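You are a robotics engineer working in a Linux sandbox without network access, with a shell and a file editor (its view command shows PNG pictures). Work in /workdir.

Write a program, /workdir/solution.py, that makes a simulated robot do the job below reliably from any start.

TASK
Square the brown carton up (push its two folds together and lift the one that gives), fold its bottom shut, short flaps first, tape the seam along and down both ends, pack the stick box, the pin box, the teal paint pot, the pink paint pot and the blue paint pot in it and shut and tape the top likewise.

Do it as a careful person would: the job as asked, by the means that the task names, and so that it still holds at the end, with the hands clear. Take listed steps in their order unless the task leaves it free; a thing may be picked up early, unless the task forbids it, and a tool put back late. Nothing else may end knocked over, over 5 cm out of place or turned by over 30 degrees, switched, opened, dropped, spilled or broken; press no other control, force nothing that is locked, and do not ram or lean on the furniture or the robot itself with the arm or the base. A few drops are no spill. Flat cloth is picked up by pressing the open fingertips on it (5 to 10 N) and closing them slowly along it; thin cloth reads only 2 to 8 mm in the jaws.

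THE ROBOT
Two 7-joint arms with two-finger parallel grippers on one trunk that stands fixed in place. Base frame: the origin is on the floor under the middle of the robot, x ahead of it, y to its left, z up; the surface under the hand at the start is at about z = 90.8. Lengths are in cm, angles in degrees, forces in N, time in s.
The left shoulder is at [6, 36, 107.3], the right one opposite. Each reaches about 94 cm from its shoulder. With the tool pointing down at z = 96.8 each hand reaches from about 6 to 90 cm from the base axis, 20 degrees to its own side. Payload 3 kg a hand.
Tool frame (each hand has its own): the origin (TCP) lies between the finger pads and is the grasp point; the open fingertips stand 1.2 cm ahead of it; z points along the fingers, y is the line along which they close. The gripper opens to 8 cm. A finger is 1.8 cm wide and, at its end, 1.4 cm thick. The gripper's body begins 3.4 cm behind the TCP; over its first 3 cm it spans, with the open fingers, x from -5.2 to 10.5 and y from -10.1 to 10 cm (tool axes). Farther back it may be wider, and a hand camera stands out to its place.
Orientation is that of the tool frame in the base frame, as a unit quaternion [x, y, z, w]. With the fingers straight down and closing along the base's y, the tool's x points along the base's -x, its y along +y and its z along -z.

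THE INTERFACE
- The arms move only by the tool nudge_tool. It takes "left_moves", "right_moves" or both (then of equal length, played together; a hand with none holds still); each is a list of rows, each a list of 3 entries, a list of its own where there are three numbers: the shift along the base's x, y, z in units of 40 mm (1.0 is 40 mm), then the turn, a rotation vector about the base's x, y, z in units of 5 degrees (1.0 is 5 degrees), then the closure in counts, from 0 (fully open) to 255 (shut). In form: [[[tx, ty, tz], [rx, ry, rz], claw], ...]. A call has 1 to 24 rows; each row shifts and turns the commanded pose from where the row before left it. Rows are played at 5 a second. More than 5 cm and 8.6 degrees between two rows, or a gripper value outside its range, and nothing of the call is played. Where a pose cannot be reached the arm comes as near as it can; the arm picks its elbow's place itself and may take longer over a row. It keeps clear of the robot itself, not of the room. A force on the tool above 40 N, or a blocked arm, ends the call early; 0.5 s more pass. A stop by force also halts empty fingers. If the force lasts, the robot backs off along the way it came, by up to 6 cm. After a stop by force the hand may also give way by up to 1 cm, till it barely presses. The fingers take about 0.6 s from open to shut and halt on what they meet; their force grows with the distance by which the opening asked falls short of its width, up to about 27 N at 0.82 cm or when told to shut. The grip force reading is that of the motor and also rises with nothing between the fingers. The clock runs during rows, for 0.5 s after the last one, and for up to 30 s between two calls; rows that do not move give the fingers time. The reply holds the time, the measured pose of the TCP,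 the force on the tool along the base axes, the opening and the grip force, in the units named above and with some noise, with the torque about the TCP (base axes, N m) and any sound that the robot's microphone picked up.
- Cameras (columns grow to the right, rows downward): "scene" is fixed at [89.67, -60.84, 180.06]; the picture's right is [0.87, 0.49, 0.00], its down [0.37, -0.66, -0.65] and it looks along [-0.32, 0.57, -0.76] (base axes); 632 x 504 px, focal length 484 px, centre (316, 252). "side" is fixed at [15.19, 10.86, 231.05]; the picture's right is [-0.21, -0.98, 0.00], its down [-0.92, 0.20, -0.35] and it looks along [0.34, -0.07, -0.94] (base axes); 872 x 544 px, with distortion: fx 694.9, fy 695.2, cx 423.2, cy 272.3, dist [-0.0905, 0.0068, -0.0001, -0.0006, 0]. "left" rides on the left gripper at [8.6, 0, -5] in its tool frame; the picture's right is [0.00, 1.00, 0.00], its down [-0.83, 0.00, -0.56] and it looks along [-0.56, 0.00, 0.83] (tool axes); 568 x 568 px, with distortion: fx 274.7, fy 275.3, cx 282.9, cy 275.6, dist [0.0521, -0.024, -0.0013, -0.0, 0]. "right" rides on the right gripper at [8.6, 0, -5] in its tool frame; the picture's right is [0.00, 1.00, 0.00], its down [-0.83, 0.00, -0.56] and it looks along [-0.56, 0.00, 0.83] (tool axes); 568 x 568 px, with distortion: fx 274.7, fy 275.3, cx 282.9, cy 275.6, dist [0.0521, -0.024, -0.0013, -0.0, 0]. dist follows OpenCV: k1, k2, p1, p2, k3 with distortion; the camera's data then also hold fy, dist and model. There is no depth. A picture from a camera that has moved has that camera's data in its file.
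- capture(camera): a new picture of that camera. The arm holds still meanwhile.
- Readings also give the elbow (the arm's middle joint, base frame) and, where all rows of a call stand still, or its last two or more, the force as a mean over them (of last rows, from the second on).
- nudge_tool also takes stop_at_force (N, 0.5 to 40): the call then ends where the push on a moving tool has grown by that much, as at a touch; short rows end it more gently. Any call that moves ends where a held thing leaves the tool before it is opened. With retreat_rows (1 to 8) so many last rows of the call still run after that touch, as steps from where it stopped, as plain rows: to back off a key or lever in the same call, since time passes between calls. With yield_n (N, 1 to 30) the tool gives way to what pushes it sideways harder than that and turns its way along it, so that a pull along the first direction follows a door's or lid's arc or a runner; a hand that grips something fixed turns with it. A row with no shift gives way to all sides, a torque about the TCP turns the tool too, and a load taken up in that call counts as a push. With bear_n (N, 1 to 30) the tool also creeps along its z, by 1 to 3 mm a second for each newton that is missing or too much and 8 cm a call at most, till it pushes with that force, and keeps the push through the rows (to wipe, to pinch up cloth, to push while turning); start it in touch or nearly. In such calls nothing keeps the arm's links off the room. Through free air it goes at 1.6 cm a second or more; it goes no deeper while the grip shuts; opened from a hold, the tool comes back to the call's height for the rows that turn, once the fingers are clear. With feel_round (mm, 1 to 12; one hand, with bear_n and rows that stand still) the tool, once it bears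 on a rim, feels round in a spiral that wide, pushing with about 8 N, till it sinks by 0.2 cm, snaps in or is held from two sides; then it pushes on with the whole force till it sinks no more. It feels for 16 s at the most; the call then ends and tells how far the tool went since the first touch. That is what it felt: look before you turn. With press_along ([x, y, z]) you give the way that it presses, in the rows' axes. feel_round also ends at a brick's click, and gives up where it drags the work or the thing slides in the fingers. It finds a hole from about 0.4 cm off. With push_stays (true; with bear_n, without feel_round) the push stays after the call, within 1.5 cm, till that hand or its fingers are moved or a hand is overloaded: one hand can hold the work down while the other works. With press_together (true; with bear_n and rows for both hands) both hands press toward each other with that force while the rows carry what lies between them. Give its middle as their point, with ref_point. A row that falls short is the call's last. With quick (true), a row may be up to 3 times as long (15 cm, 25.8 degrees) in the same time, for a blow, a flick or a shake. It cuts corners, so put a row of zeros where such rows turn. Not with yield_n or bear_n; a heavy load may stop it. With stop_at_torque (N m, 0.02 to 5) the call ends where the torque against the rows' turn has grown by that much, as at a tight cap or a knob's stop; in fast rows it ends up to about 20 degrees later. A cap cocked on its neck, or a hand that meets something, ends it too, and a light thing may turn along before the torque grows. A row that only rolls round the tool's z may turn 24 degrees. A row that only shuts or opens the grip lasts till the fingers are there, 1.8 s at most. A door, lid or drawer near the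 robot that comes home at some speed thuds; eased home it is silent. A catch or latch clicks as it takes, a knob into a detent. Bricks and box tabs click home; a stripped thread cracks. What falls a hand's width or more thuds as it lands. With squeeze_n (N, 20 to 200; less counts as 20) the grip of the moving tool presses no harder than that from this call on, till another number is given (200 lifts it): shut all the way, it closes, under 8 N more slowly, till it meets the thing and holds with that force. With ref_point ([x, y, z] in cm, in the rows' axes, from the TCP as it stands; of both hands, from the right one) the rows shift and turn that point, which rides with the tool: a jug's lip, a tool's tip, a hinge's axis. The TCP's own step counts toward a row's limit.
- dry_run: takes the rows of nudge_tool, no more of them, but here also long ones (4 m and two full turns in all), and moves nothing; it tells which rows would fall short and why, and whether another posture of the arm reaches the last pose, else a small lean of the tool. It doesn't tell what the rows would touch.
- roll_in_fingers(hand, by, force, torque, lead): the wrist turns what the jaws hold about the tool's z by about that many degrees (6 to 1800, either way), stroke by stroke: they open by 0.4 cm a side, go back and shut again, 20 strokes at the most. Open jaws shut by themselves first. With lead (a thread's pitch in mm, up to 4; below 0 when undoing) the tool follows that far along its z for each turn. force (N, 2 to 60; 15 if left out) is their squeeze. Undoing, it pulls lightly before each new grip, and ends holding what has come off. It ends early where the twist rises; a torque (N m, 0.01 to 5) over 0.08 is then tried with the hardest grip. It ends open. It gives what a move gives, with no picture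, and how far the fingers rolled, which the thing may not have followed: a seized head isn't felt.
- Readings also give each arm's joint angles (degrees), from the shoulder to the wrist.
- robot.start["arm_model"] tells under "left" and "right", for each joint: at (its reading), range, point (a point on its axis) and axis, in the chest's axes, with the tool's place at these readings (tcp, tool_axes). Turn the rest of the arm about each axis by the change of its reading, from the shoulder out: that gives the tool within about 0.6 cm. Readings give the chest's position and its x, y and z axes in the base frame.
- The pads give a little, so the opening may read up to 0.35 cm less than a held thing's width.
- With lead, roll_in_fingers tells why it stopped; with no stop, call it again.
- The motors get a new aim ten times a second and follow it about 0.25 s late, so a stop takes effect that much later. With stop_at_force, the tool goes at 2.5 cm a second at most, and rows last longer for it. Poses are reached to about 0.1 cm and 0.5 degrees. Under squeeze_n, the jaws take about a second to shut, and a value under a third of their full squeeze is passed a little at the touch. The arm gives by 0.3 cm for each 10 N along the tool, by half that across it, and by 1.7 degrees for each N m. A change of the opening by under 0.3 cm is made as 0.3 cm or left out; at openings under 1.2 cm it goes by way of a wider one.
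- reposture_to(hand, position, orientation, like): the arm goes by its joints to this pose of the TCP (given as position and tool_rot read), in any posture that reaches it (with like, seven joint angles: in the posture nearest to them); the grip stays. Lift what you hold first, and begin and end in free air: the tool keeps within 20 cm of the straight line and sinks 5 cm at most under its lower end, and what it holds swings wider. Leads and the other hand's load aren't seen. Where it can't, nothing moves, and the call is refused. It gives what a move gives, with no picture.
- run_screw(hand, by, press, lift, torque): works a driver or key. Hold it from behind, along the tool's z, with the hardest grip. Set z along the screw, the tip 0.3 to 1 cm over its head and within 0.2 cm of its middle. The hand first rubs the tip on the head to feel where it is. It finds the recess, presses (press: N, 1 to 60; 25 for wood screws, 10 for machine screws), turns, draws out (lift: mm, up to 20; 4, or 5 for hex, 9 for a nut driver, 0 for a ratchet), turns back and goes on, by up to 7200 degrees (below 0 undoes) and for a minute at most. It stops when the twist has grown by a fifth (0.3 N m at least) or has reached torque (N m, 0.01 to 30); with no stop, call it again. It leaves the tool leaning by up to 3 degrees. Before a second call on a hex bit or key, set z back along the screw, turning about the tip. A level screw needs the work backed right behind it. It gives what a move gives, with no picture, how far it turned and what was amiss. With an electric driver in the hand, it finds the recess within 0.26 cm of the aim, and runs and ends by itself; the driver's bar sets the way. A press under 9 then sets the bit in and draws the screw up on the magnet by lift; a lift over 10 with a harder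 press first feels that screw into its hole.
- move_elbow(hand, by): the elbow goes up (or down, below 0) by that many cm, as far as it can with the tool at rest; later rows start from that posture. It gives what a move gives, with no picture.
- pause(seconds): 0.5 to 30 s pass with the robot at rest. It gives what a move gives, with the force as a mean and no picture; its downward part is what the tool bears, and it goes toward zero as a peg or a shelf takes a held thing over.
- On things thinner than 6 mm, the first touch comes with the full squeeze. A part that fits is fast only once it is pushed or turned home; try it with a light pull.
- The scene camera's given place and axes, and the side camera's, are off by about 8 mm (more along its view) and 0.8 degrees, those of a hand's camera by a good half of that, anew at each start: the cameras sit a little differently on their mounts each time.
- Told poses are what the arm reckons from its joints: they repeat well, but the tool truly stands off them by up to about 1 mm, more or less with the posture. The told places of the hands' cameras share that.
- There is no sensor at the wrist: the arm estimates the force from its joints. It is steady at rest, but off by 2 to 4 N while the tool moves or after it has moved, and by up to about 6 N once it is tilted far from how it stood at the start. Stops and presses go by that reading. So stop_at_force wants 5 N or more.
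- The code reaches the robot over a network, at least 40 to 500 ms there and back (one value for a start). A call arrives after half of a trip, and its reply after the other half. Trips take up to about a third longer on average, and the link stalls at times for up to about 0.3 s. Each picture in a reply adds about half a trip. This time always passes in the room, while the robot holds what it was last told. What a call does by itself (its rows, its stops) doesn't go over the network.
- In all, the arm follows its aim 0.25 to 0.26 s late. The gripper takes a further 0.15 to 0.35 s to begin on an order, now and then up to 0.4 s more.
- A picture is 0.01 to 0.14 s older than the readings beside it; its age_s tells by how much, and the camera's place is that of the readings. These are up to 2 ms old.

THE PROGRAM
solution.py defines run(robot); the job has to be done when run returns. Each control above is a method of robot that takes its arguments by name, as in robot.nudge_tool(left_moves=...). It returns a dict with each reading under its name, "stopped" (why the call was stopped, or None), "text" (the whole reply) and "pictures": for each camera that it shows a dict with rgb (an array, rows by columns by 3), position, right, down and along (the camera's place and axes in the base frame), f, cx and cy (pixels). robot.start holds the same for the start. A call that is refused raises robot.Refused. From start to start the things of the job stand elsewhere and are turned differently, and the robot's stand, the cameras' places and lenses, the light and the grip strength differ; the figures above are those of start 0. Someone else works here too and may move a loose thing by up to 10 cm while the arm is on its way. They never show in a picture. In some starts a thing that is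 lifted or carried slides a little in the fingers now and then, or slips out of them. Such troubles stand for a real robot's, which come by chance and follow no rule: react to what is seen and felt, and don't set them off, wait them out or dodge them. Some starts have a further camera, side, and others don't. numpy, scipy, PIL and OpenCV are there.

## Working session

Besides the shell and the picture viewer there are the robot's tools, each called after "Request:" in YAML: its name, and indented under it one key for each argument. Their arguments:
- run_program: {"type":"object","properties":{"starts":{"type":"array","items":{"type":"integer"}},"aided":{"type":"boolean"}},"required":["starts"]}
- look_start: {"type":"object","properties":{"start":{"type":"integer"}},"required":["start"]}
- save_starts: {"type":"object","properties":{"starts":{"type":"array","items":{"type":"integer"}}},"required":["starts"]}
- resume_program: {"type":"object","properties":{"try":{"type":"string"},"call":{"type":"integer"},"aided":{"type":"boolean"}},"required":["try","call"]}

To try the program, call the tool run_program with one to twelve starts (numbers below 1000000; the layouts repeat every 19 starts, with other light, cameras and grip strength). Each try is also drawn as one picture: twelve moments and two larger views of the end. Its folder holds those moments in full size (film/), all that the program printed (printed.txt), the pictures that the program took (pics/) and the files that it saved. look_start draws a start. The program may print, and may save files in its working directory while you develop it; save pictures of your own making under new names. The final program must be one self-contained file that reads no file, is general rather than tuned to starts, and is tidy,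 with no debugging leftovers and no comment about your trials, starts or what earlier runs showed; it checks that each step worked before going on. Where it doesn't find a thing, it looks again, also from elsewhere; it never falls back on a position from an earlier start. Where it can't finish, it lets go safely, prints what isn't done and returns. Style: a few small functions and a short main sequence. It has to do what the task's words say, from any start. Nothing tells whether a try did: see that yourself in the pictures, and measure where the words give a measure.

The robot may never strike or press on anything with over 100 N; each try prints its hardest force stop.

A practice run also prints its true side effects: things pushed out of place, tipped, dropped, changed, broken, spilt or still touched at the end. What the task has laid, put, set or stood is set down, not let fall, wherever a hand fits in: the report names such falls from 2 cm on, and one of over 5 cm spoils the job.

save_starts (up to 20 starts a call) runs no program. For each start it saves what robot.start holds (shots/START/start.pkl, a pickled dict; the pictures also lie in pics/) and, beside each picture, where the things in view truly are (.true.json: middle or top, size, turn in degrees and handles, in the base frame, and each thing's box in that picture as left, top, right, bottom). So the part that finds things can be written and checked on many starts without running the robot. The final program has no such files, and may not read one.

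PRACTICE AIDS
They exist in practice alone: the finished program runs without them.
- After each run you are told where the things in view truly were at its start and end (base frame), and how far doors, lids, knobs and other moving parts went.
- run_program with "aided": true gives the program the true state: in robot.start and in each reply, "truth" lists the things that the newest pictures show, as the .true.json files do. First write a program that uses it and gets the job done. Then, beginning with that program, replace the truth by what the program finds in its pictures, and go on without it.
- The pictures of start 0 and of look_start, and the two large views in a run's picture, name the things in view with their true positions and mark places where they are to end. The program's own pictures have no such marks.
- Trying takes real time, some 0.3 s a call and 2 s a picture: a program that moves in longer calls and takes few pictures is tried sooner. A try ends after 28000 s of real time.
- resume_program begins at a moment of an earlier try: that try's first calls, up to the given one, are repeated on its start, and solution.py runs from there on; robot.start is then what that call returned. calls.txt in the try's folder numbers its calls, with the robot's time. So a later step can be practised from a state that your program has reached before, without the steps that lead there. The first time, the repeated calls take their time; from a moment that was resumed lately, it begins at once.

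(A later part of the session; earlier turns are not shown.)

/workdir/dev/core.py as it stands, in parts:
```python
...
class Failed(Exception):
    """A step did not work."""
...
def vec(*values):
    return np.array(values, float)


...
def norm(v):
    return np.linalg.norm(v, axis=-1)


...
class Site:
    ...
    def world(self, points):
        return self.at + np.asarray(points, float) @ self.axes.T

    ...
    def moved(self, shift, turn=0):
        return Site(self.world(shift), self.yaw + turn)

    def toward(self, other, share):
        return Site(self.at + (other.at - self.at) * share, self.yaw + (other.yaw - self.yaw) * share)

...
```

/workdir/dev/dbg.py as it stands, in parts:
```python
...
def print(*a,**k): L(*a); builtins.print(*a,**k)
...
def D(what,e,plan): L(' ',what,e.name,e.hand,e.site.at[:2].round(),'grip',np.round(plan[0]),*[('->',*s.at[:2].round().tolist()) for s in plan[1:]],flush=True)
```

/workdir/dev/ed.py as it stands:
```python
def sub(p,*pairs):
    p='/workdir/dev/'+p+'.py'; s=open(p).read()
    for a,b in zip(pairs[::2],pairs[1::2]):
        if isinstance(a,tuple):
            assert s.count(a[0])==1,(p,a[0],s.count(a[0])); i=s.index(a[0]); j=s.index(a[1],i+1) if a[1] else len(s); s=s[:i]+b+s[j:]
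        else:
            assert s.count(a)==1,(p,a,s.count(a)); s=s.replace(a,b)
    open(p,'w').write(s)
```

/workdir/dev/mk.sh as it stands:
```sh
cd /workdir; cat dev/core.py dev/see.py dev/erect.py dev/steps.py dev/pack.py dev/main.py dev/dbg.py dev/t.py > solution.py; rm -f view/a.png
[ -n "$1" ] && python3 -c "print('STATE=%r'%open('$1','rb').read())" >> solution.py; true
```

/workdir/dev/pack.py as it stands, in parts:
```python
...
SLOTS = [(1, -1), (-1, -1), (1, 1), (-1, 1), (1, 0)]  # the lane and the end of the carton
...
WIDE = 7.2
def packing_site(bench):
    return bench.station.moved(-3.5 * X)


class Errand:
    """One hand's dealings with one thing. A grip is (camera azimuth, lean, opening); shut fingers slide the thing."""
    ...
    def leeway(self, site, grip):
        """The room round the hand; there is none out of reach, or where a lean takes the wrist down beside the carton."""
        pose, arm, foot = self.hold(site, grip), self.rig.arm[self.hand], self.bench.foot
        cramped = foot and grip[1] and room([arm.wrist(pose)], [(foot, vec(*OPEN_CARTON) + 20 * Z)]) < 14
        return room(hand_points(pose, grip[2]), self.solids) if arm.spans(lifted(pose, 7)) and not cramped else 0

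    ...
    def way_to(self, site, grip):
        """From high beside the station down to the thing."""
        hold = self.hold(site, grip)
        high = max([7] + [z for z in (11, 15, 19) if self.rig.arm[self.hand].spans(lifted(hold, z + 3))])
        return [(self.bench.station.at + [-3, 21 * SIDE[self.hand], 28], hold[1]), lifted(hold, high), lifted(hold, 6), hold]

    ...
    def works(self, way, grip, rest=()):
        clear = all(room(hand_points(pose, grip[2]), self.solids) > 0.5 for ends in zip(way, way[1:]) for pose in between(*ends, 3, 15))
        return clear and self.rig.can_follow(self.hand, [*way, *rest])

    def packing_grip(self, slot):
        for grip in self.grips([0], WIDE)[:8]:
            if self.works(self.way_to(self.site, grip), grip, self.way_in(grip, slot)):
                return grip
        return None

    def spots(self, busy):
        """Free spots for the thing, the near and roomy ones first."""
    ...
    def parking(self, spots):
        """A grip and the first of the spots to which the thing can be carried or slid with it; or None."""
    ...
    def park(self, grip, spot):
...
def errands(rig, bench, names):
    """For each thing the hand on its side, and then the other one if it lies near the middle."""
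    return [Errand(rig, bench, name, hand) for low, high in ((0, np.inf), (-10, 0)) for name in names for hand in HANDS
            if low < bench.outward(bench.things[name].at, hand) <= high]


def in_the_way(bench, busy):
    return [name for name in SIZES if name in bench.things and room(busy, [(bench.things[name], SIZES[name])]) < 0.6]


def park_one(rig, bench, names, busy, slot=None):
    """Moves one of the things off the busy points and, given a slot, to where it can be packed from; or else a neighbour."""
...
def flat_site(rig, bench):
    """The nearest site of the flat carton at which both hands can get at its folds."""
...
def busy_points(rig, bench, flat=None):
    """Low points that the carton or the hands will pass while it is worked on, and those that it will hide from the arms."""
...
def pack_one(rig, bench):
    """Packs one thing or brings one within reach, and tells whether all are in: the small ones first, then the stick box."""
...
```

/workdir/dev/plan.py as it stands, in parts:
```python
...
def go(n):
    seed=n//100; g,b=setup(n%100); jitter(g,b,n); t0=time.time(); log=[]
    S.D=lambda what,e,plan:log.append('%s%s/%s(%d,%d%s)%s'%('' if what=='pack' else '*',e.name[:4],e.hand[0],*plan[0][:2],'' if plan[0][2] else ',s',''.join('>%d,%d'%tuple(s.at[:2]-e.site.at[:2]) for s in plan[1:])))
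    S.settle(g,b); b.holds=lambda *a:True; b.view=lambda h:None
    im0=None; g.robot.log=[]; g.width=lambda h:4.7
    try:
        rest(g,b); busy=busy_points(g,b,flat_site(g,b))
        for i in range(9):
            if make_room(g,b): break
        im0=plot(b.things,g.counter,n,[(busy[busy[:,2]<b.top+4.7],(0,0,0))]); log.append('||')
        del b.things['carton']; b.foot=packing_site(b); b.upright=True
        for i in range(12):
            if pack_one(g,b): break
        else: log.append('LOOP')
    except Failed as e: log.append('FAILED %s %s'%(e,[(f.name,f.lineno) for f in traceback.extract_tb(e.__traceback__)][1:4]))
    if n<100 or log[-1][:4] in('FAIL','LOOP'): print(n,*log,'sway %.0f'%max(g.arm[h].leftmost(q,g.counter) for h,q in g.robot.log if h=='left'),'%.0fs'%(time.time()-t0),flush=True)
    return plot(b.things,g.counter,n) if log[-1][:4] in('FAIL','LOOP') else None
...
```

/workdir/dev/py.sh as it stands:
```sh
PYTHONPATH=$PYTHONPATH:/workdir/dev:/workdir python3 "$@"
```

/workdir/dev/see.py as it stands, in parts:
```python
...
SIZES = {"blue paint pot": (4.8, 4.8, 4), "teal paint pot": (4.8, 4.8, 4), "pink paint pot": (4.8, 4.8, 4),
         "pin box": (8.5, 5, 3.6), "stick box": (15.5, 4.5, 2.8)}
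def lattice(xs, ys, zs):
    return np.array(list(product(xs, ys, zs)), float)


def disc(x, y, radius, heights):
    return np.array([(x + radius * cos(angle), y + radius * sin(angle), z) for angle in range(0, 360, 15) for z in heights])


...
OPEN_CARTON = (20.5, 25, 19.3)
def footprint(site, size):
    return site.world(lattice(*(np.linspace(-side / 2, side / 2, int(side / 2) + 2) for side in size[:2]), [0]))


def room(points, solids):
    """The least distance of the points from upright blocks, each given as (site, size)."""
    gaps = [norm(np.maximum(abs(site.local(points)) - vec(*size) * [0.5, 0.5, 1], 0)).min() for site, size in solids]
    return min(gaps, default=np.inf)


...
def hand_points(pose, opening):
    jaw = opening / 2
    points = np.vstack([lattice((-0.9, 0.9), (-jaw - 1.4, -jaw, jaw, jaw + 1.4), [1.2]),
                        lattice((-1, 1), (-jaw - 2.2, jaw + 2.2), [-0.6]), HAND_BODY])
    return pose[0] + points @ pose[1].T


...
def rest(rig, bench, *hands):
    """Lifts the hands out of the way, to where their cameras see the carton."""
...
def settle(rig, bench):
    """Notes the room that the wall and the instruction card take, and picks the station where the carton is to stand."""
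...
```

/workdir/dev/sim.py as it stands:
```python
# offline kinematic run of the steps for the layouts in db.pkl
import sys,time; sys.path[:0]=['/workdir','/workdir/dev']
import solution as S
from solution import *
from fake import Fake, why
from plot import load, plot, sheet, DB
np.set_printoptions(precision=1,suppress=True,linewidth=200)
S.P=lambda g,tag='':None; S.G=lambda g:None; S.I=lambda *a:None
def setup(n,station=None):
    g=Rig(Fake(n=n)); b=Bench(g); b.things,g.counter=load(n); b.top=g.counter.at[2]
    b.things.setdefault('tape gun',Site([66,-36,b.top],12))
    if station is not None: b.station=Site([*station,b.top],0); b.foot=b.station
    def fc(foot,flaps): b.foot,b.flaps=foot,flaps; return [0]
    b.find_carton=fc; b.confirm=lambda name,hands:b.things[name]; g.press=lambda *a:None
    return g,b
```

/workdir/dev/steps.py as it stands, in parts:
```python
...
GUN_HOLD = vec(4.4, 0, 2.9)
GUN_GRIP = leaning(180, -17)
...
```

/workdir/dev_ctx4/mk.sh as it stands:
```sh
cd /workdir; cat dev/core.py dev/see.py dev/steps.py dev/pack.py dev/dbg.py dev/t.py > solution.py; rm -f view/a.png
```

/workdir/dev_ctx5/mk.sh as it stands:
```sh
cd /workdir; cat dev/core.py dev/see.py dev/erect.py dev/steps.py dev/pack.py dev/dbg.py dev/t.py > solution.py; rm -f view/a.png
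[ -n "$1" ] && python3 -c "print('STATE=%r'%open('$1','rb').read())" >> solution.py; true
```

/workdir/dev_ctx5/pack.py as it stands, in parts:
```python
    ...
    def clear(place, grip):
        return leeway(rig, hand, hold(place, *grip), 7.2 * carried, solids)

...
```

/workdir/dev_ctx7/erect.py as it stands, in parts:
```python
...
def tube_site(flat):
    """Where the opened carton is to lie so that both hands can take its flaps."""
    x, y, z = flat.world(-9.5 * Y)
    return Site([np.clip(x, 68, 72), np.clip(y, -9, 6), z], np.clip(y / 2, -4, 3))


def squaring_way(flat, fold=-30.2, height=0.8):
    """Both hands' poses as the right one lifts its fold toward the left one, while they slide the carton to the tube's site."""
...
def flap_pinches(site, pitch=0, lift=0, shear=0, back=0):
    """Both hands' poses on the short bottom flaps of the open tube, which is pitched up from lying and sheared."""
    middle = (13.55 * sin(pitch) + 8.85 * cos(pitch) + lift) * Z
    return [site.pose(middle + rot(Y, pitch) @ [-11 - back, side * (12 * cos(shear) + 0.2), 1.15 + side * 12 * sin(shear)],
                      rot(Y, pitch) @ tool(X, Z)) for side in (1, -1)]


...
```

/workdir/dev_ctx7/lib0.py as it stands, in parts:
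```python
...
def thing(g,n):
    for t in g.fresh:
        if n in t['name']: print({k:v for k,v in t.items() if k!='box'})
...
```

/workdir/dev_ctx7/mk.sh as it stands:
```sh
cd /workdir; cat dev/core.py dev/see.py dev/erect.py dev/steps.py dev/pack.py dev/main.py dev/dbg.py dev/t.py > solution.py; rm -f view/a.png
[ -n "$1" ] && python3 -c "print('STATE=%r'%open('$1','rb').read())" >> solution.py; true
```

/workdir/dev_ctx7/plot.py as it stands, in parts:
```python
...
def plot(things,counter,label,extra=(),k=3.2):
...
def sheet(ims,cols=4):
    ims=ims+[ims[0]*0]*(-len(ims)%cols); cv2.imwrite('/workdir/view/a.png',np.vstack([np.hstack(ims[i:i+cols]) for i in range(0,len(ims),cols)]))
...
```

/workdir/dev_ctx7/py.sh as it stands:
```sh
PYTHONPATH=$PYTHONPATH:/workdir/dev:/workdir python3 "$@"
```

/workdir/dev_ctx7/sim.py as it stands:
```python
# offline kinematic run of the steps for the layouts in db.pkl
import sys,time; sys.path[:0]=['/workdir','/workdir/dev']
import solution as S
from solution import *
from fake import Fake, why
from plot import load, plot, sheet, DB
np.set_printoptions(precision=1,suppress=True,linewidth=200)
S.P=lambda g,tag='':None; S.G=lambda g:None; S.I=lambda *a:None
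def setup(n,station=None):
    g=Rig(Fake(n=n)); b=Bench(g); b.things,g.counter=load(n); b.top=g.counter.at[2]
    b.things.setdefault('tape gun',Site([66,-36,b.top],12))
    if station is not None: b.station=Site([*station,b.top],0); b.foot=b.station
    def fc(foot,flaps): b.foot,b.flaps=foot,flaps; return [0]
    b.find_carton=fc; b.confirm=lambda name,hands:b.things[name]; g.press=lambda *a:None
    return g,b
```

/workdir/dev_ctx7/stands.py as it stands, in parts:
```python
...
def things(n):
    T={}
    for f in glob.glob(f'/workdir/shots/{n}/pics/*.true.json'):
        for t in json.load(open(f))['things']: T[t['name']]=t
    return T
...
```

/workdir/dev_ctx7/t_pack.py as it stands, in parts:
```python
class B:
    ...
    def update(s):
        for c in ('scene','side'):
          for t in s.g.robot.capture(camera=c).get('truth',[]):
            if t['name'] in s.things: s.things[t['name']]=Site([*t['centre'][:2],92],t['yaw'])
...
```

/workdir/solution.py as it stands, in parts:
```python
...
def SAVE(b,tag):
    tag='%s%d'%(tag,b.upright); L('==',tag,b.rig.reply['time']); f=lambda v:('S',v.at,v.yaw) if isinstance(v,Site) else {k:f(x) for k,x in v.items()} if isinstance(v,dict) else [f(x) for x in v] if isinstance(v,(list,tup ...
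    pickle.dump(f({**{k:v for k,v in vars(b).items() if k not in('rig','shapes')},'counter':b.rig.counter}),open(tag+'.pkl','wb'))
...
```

```bash
cd /workdir; cat > /tmp/e.py <<'E'
from ed import sub
sub('pack',('def busy_points(','def pack_one('),'''def busy_points(bench, flat):
    """Low points that the carton or the hands will pass while it is worked on."""
    tube = tube_site(flat)
    points = [bench.station.world(disc(0, 0, radius, [0])) for radius in (3, 7, 11, 15.4)]
    points += [bench.station.world(lattice(range(-24, -11, 3), range(-16, 7, 3), [3])),
               footprint(packing_site(bench), OPEN_CARTON), hand_points(bench.things["tape gun"].pose(GUN_HOLD, GUN_GRIP), 6),
               footprint(flat.moved(-8.5 * Y), (25, 39)), footprint(tube, (27.2, 25))]
    points += [hand_points(pose, opening) for pair in squaring_way(flat) + [flap_pinches(tube, back=back) for back in (0, 3, 6)]
               for pose, opening in zip(pair, (0, 8))]
    return np.concatenate(points)


def cut_off(rig, bench, name):
    """Whether the open carton will keep the hands from a thing."""
    later = copy(bench)
    later.foot, later.things = packing_site(bench), {kept: bench.things[kept] for kept in (name, "tape gun")}
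    return not any(errand.packing_grip(SLOTS[0]) or errand.parking(errand.spots([later.foot.at]))
                   for errand in errands(rig, later, [name]))


def make_room(rig, bench):
    """Does one thing toward a clear work place, and tells whether it is clear."""
    flat, behind = flat_site(rig, bench), footprint(bench.station.moved(28 * X), (24, 44))
    busy, hidden = busy_points(bench, flat), [name for name in in_the_way(bench, behind) if cut_off(rig, bench, name)]
    if in_the_way(bench, busy) or hidden:
        park_one(rig, bench, in_the_way(bench, busy) or hidden, np.vstack([busy, behind]))
    elif norm(flat.at - bench.things["carton"].at) > 1:
        errand = Errand(rig, bench, "carton", "right")
        plan = errand.parking([flat])
        if not plan:
            raise Failed("can't slide the carton")
        D('park',errand,plan)
        errand.park(*plan)
    else:
        return True
    return False


''')
sub('core',"from contextlib import suppress\n","from contextlib import suppress\nfrom copy import copy\n")
sub('plan',"busy_points(g,b,","busy_points(b,")
E
sh dev/py.sh /tmp/e.py; sh dev/mk.sh; sh dev/py.sh dev/plan.py '[2,3,6,44,50]'; sh dev/py.sh dev/plan.py | grep -c 'FAIL\|LOOP';  time sh dev/py.sh dev/plan.py '[100*k+n for k in range(1,7) for n in DB]'
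```

```text
3 *pink/l(0,0)>14,5 FAILED can't get at the pin box [('make_room', 1313), ('park_one', 1274)] sway -2 1s
6 *pink/l(0,46)>-26,16 *teal/l(30,46)>-9,20 || blue/r(0,0) pink/l(90,0) *teal/l(45,30)>0,-4 teal/l(45,0) *pin /l(225,0,s)>0,-7 pin /l(-11,0) *stic/l(165,-15,s)>-4,-1 stic/l(0,0) sway -3 2s
44 *pink/l(195,-15)>-5,12 || blue/r(0,0) pink/l(-30,0) *teal/l(120,-15)>-4,-2 teal/l(180,0) *pin /l(225,0,s)>0,-6 pin /l(-11,0) stic/l(1,0) sway -3 1s
50 *teal/r(-180,0)>3,-25 *pink/l(-15,46)>-14,12 *cart/r(0,15,s)>-3,0 || blue/r(0,0) teal/r(-210,0) pink/l(0,0) *pin /l(45,46,s)>0,-10 pin /l(56,0) *stic/l(45,15,s)>-4,-5 stic/l(128,0) sway -3 2s
2 *blue/r(-135,0)>0,-7 *teal/l(0,15)>-4,8 *pink/l(165,0)>-2,4 FAILED can't get at the stick box [('make_room', 1313), ('park_one', 1274)] sway -2 18s
2
106 *pink/l(0,46)>-26,16 *stic/l(-15,30,s)>-17,4 FAILED can't get at the teal paint pot [('make_room', 1313), ('park_one', 1274)] sway -3 2s
102 *blue/r(-135,0)>0,-7 *teal/l(0,15)>-4,10 *pin /l(176,0)>0,2 FAILED can't get at the stick box [('make_room', 1313), ('park_one', 1274)] sway -3 18s
116 *pin /l(0,0,s)>4,0 FAILED can't get at the teal paint pot [('make_room', 1313), ('park_one', 1274)] sway -5 1s
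202 *blue/r(-135,0)>0,-7 *pink/l(165,0)>-2,4 FAILED can't get at the stick box [('make_room', 1313), ('park_one', 1274)] sway -2 1s
206 *teal/l(0,30)>-27,2 FAILED can't get at the pink paint pot [('make_room', 1313), ('park_one', 1274)] sway -3 1s
216 *pin /l(0,0,s)>4,0 FAILED can't get at the teal paint pot [('make_room', 1313), ('park_one', 1274)] sway -5 1s
303 *pink/l(0,0)>0,5 *stic/l(15,30,s)>-7,8 FAILED can't get at the pin box [('make_room', 1313), ('park_one', 1274)] sway -5 1s
306 *teal/l(0,30)>-27,2 FAILED can't get at the pink paint pot [('make_room', 1313), ('park_one', 1274)] sway -3 1s
403 *pink/l(0,0)>14,5 FAILED can't get at the pin box [('make_room', 1313), ('park_one', 1274)] sway -2 1s
402 *blue/r(-135,0)>0,-7 *teal/l(15,15)>-4,16 *pink/l(165,0)>0,4 FAILED can't get at the stick box [('make_room', 1313), ('park_one', 1274)] sway -2 19s
502 *blue/r(-135,0)>0,-7 *teal/l(0,0)>2,2 *pink/l(165,0)>-2,4 FAILED can't get at the stick box [('make_room', 1313), ('park_one', 1274)] sway -2 1s
503 *pink/l(75,0)>10,5 *stic/l(15,30,s)>-7,8 FAILED can't get at the pin box [('make_room', 1313), ('park_one', 1274)] sway -2 1s
603 *pink/l(0,0)>14,5 FAILED can't get at the pin box [('make_room', 1313), ('park_one', 1274)] sway -2 1s
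602 *blue/r(-75,0)>-6,-1 *teal/l(0,15)>-4,8 *pink/l(165,0)>-2,4 FAILED can't get at the stick box [('make_room', 1313), ('park_one', 1274)] sway -2 19s
real	2m27.468s
user	4m51.281s
sys	0m0.216s
```

```bash
cd /workdir; cat > /tmp/s4.py <<'E'
from sim import *
ims=[]
for n in (2,3,6,16):
    g,b=setup(n); S.settle(g,b); rest(g,b); busy=busy_points(b,flat_site(g,b))
    ims.append(plot(b.things,g.counter,n,[(busy[busy[:,2]<b.top+4.7],(0,0,0)),(footprint(b.station.moved(28 * X), (24, 44)),(0,0,255)),(footprint(*b.fixed[0]),(0,200,0))]))
    print(n,b.station.at,g.counter.at,{k[:4]:(*s.at[:2].round().tolist(),round(s.yaw)) for k,s in b.things.items()},in_the_way(b,busy),[k for k in SIZES if cut_off(g,b,k)])
sheet(ims)
E
sh dev/py.sh /tmp/s4.py
```

```text
2 [66.  -4.  91.4] [51.8 43.3 91.4] {'blue': (54.0, -40.0, 0), 'teal': (86.0, 16.0, 0), 'pink': (61.0, 25.0, 0), 'pin ': (72.0, 30.0, 176), 'stic': (70.0, 15.0, -17), 'tape': (66.0, -50.0, 8), 'cart': (66.0, -7.0, -10)} ['blue paint pot', 'stick box'] ['teal paint pot']
3 [67.6 -4.  90.1] [61.4 41.9 90.1] {'blue': (57.0, -43.0, 0), 'teal': (71.0, 30.0, 0), 'pink': (66.0, 18.0, 0), 'pin ': (76.0, 11.0, 10), 'stic': (89.0, 21.0, -83), 'tape': (69.0, -52.0, 5), 'cart': (78.0, -10.0, -28)} ['pink paint pot', 'pin box'] ['pin box']
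6 [66. -4. 92.] [54.8 42.9 92. ] {'blue': (55.0, -49.0, 0), 'teal': (91.0, 13.0, 0), 'pink': (90.0, 0.0, 0), 'pin ': (69.0, 33.0, -5), 'stic': (87.0, 21.0, 1), 'tape': (68.0, -51.0, 8), 'cart': (72.0, -4.0, 0)} [] ['teal paint pot', 'pink paint pot']
16 [66.  -4.  91.1] [57.5 42.9 91.1] {'blue': (54.0, -40.0, 0), 'teal': (81.0, 6.0, 0), 'pink': (67.0, 33.0, 0), 'pin ': (71.0, 16.0, 175), 'stic': (80.0, 26.0, 36), 'tape': (65.0, -52.0, 5), 'cart': (64.0, -5.0, 5)} ['teal paint pot', 'pin box'] ['teal paint pot']
```

View /workdir/view/a.png

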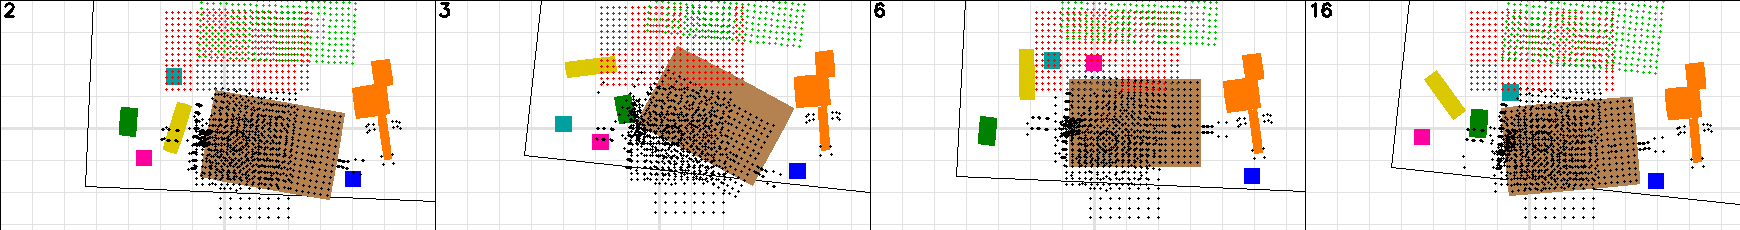

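```bash
cd /workdir; cat > /tmp/e.py <<'E'
from ed import sub
sub('pack','''    """Low points that the carton or the hands will pass while it is worked on."""''','''    """Low points that the carton or the hands will pass while it is worked on, and those right behind it."""''',
"footprint(tube, (27.2, 25))]","footprint(tube, (27.2, 25)), footprint(bench.station.moved(26 * X), (28, 24))]",
"in_the_way(bench, busy) or hidden, np.vstack([busy, behind]))","in_the_way(bench, busy) or hidden, busy)")
E
sh dev/py.sh /tmp/e.py; sh dev/mk.sh; sh dev/py.sh dev/plan.py '[2,3,6,16]'; sh dev/py.sh dev/plan.py | grep -c 'FAIL\|LOOP';  time sh dev/py.sh dev/plan.py '[100*k+n for k in range(1,11) for n in DB]' | sed 's/\[(.*//'
```

```text
3 *pink/l(0,0)>14,5 FAILED can't get at the pin box [('make_room', 1313), ('park_one', 1274)] sway -2 1s
6 *pink/l(0,46)>-26,16 *teal/l(30,46)>-9,20 || blue/r(0,0) pink/l(90,0) *teal/l(45,30)>0,-4 teal/l(45,0) *pin /l(225,0,s)>0,-7 pin /l(-11,0) *stic/l(165,-15,s)>-4,-1 stic/l(0,0) sway -3 3s
16 *teal/l(195,-15)>0,8 *pin /l(175,0)>-5,8 *teal/l(165,-15)>-2,2 || blue/r(0,0) teal/l(105,0) pink/l(225,0) pin /l(180,0) stic/l(36,0) sway -3 2s
2 *blue/r(-135,0)>0,-7 *teal/l(0,15)>-4,8 *stic/l(-17,0)>10,0 || blue/r(0,0) teal/l(0,0) pink/l(0,0) pin /l(176,0) *stic/l(15,0,s)>0,4 stic/l(-12,0) sway -2 20s
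1
206 *pink/l(0,46)>-26,16 FAILED can't get at the teal paint pot 
303 *pink/l(0,0)>0,5 FAILED can't get at the pin box 
403 *pink/l(0,0)>14,5 FAILED can't get at the pin box 
503 *pink/l(75,0)>10,5 FAILED can't get at the pin box 
603 *pink/l(0,0)>14,5 FAILED can't get at the pin box 
703 *pink/l(0,0)>14,5 *pink/l(0,0)>-4,0 *stic/l(0,30,s)>-8,9 *stic/l(30,0,s)>0,6 FAILED can't get at the pin box 
803 *stic/l(30,0,s)>-2,9 FAILED can't get at the pink paint pot, the pin box 
806 *pink/l(0,46)>-26,16 *stic/l(9,0)>1,5 FAILED can't get at the teal paint pot 
903 *pink/l(0,0)>14,5 FAILED can't get at the pin box 
1003 *pink/l(0,0)>14,5 FAILED can't get at the pin box 
1006 FAILED can't get at the teal paint pot, the pink paint pot 
real	4m25.156s
user	8m42.304s
sys	0m0.315s
```

```bash
cd /workdir; grep "park\|pack " runs/066_start98/log.txt; cat dev_ctx7/{core,see,erect,steps,pack,main,dbg,t}.py > solution.py; sed 's/busy_points(b,/busy_points(g,b,/' dev/plan.py > /tmp/plan_old.py; sh dev/py.sh /tmp/plan_old.py '[3,303,803]'; sh dev/mk.sh
```

```text
  park blue paint pot right [ 56. -43.] grip [0. 0. 7.] ('->', 60.0, -44.0)
  park pink paint pot left [66. 18.] grip [0. 0. 7.] ('->', 74.0, 20.0)
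  park pin box left [76. 11.] grip [10.  0.  7.] ('->', 80.0, 28.0)
  park carton right [ 78. -10.] grip [0 0 0] ('->', 70.0, -10.0)
  park carton right [ 72. -10.] grip [0 0 0] ('->', 72.0, -7.0)
  pack blue paint pot right [ 60. -44.] grip [-180.    0.    7.]
  pack teal paint pot left [71. 30.] grip [135.   0.   7.]
  pack pink paint pot left [74. 20.] grip [30.  0.  7.]
  pack pin box left [80. 28.] grip [204.   0.   7.]
  park stick box left [89. 21.] grip [ 0 30  0] ('->', 82.0, 22.0)
  pack stick box left [82. 22.] grip [96.  0.  7.]
3 *pink/l(0,0)>14,5 FAILED can't get at the pin box [('make_room', 1226), ('park_one', 1193)] sway -2 1s
303 *pink/l(0,0)>0,5 FAILED can't get at the pin box [('make_room', 1226), ('park_one', 1193)] sway -8 1s
803 *stic/l(30,0,s)>-2,9 FAILED can't get at the pink paint pot, the pin box [('make_room', 1226), ('park_one', 1193)] sway -2 1s
```

```bash
cd /workdir; cat > /tmp/e.py <<'E'
from ed import sub
sub('core',"from itertools","from functools import cache\nfrom itertools")
sub('see',"    def solids(self, *but):",'''    def imagine(self, **changes):
        other = copy(self)
        vars(other).update(changes)
        return other

    def solids(self, *but):''')
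sub('pack',('    def parking(self, spots):','    def go('),'''    def parkings(self, spots):
        """Plans (errand, grip, spot) to carry or slide the thing to spots that lie well apart."""
        openings = [WIDE] if "pot" in self.name else [WIDE, 0] if "box" in self.name else [0]
        grips = [grip for opening in openings for grip in self.grips((0, -15, 15, 30, 46), opening)]
        gets_there, taken = cache(lambda grip: self.works(self.way_to(self.site, grip), grip)), []
        for spot in islice(spots, 80 if grips else 0):
            if any(norm(spot.at - other) < 5 for other in taken):
                continue
            free = all(room(footprint(self.site.toward(spot, k).moved(self.middle), self.size), self.solids) > 0.5
                       for k in np.linspace(0.2, 1, 7))
            fitting = (grip for grip in grips if (grip[2] or free) and self.leeway(spot, grip) > 0.8 and gets_there(grip))
            for grip in islice(fitting, 4):
                if self.works(self.way_to(self.site, grip)[:3] + self.way_to(spot, grip)[::-1], grip):
                    taken.append(spot.at)
                    yield self, grip, spot
                    break

''',
"range(50, 83, 2)","range(50, 91, 2)","rated.append((way - 4","rated.append((way + 15 * (at[0] > 83) - 4",
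"    def park(self, grip, spot):\n","    def park(self, grip, spot):\n        D('park',self,(grip,spot))\n",
('def park_one(','def flat_site('),'''def parkings(rig, bench, names, busy, slot=None):
    """Plans to move one of the things off the busy points and, given a slot, to where it can be packed from; or a neighbour."""
    around = np.vstack([busy] + [footprint(bench.things[name], vec(*SIZES[name]) + 10) for name in names])
    for movers, avoid, goal in ((names, busy, slot), (in_the_way(bench, around), around, None)):
        for errand in errands(rig, bench, movers):
            spots = (spot for spot in errand.spots(avoid)
                     if not goal or Errand(rig, bench, errand.name, errand.hand, spot).packing_grip(goal))
            yield from islice(errand.parkings(spots), 3)


def park_first(plans, trouble):
    for errand, grip, spot in plans:
        return errand.park(grip, spot)
    raise Failed(trouble)


''',
('def cut_off(','def pack_one('),'''def cut_off(rig, bench, name):
    """Whether the open carton will keep the hands from a thing."""
    later = bench.imagine(foot=packing_site(bench), things={kept: bench.things[kept] for kept in (name, "tape gun")})
    return not any(errand.packing_grip(SLOTS[0]) or any(errand.parkings(errand.spots([later.foot.at])))
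                   for errand in errands(rig, later, [name]))


def misplaced(rig, bench, busy):
    names, behind = in_the_way(bench, busy), in_the_way(bench, footprint(bench.station.moved(28 * X), (24, 44)))
    return names + [name for name in behind if name not in names and cut_off(rig, bench, name)]


def clearings(rig, bench, busy, names, moves):
    """The first parkings of those series of at most so many moves that leave nothing misplaced."""
    for errand, grip, spot in parkings(rig, bench, names, busy) if len(names) <= moves else ():
        after = bench.imagine(things={**bench.things, errand.name: spot})
        left = misplaced(rig, after, busy)
        if not left or any(clearings(rig, after, busy, left, moves - 1)):
            yield errand, grip, spot


def make_room(rig, bench):
    """Does one thing toward a clear work place, and tells whether it is clear."""
    flat = flat_site(rig, bench)
    busy = busy_points(bench, flat)
    names = misplaced(rig, bench, busy)
    if names:
        plans = (plan for spare in range(3) for plan in clearings(rig, bench, busy, names, len(names) + spare))
        park_first(plans, "there is no room for the " + ", the ".join(names))
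    elif norm(flat.at - bench.things["carton"].at) > 1:
        park_first(Errand(rig, bench, "carton", "right").parkings([flat]), "can't slide the carton")
    else:
        return True
    return False


''',
"        park_one(rig, bench, names, bench.foot.at[None], slot)",'''        park_first(parkings(rig, bench, names, [bench.foot.at], slot), "can't get at the " + ", the ".join(names))''')
E
sh dev/py.sh /tmp/e.py; sh dev/mk.sh; time sh dev/py.sh dev/plan.py | sed 's/ [a-z ]\{4\}\/[lr]([-0-9]*,0)//g'
```

```text
0 || *teal/l(0,15)>-2,0 *pin /l(135,30,s)>0,-8 *stic/l(0,30,s)>-12,0 sway -1 2s
1 *pin /l(107,0)>-6,3 || *stic/l(0,30,s)>-9,0 sway -6 4s
2 *blue/r(-135,0)>0,-7 *stic/l(-17,0)>16,11 *teal/l(0,15)>-4,0 || sway -2 6s
4 *pink/l(195,0)>-6,0 || *teal/l(0,46)>-20,-4 *stic/l(100,-15)>-1,1 sway -2 2s
5 || *pink/l(135,30)>0,-7 *stic/l(181,-15)>-5,0 sway -3 1s
6 *pink/l(0,46)>-26,16 *teal/l(30,46)>-9,20 || *teal/l(45,30)>0,-4 *pin /l(225,0,s)>0,-7 *stic/l(165,-15,s)>-4,-1 sway -3 3s
7 *teal/l(0,0)>5,4 *pink/l(105,0)>-4,4 || *stic/l(0,46,s)>-16,0 sway -2 2s
3 *pin /l(10,0)>2,13 *pin /l(225,0,s)>4,8 *pink/l(75,0)>10,5 *cart/r(0,0,s)>-5,5 || *pin /l(30,46,s)>-6,-6 *stic/l(0,30,s)>-7,0 sway -2 14s
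8 *pin /l(18,0)>2,0 || *stic/l(0,15,s)>-7,-2 sway -5 1s
9 *teal/l(165,0)>-3,5 || *pink/l(90,46)>1,-10 *stic/l(0,46,s)>-11,0 sway -7 2s
10 *pink/l(0,0)>0,7 || sway -5 1s
12 *teal/r(-180,0)>3,-25 *cart/r(0,0,s)>-3,0 || *pink/l(180,-15)>-2,0 *pin /l(45,46,s)>0,-8 sway -6 2s
11 *teal/l(150,0)>0,2 *pin /l(107,0)>0,3 || *stic/l(0,30,s)>-11,0 sway -4 2s
14 *stic/l(-13,0)>2,2 *cart/r(0,0,s)>-3,3 || sway -7 1s
15 *teal/l(0,0)>3,0 || *stic/l(180,-15,s)>-3,0 sway -6 1s
13 || *teal/l(150,15)>0,-6 *pin /l(10,15)>-3,-4 sway -1 5s
16 *teal/l(0,30)>8,16 *pin /l(175,0)>6,-1 || *teal/l(-15,30)>-8,-4 sway -3 3s
17 *pin /l(107,0)>5,5 || sway -3 1s
18 *blue/r(0,0)>0,7 *pin /l(62,0)>1,3 || *stic/l(0,46,s)>-16,0 sway -2 2s
44 *pink/l(195,-15)>-5,12 || *teal/l(120,-15)>-4,-2 *pin /l(225,0,s)>0,-6 sway -3 2s
64 *teal/l(0,0)>8,4 *pink/l(105,0)>-3,5 || *stic/l(0,30,s)>-11,0 sway -7 2s
50 *teal/r(-180,0)>3,-25 *pink/l(-15,46)>-14,12 *cart/r(0,15,s)>-3,0 || *pin /l(45,46,s)>0,-10 *stic/l(45,15,s)>-4,-5 sway -3 3s
real	0m32.206s
user	1m2.079s
sys	0m0.076s
```

```bash
cd /workdir; sed -i "s/if n<100 or log\[-1\]/if n<100 or time.time()-t0>60 or log[-1]/" dev/plan.py; time timeout 570 sh dev/py.sh dev/plan.py '[100*k+n for k in range(1,11) for n in (2,3,6,16)]' | sed 's/\[(.*\]//'
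```

```text
1006 FAILED there is no room for the teal paint pot, the pink paint pot  sway -7 8s
real	2m17.394s
user	4m26.852s
sys	0m0.154s
```

```bash
cd /workdir; cat > dev/final.py <<'E'
# builds the tidy solution.py without the debugging hooks
import re
H=r'(?:P|V|G|I|D|L|SAVE|show|snap)\('
out=[]
for f in 'core see erect steps pack main'.split():
    lines=[re.sub(r'; '+H+'.*$','',l) for l in open(f'/workdir/dev/{f}.py').read().split('\n') if not re.match(r'\s*'+H,l)]
    out.append('\n'.join(lines).strip('\n'))
s='\n\n\n'.join(out)+'\n'
assert not re.search(r'(?<![\w.])'+H,s); compile(s,'s','exec'); open('/workdir/solution.py','w').write(s)
print(s.count('\n'),'lines, longest',max(map(len,s.split('\n'))))
E
python3 dev/final.py; python3 -m pyflakes solution.py 2>&1 | head; sh dev/mk.sh
```

```text
1389 lines, longest 144
python3.13: No module named pyflakes
```

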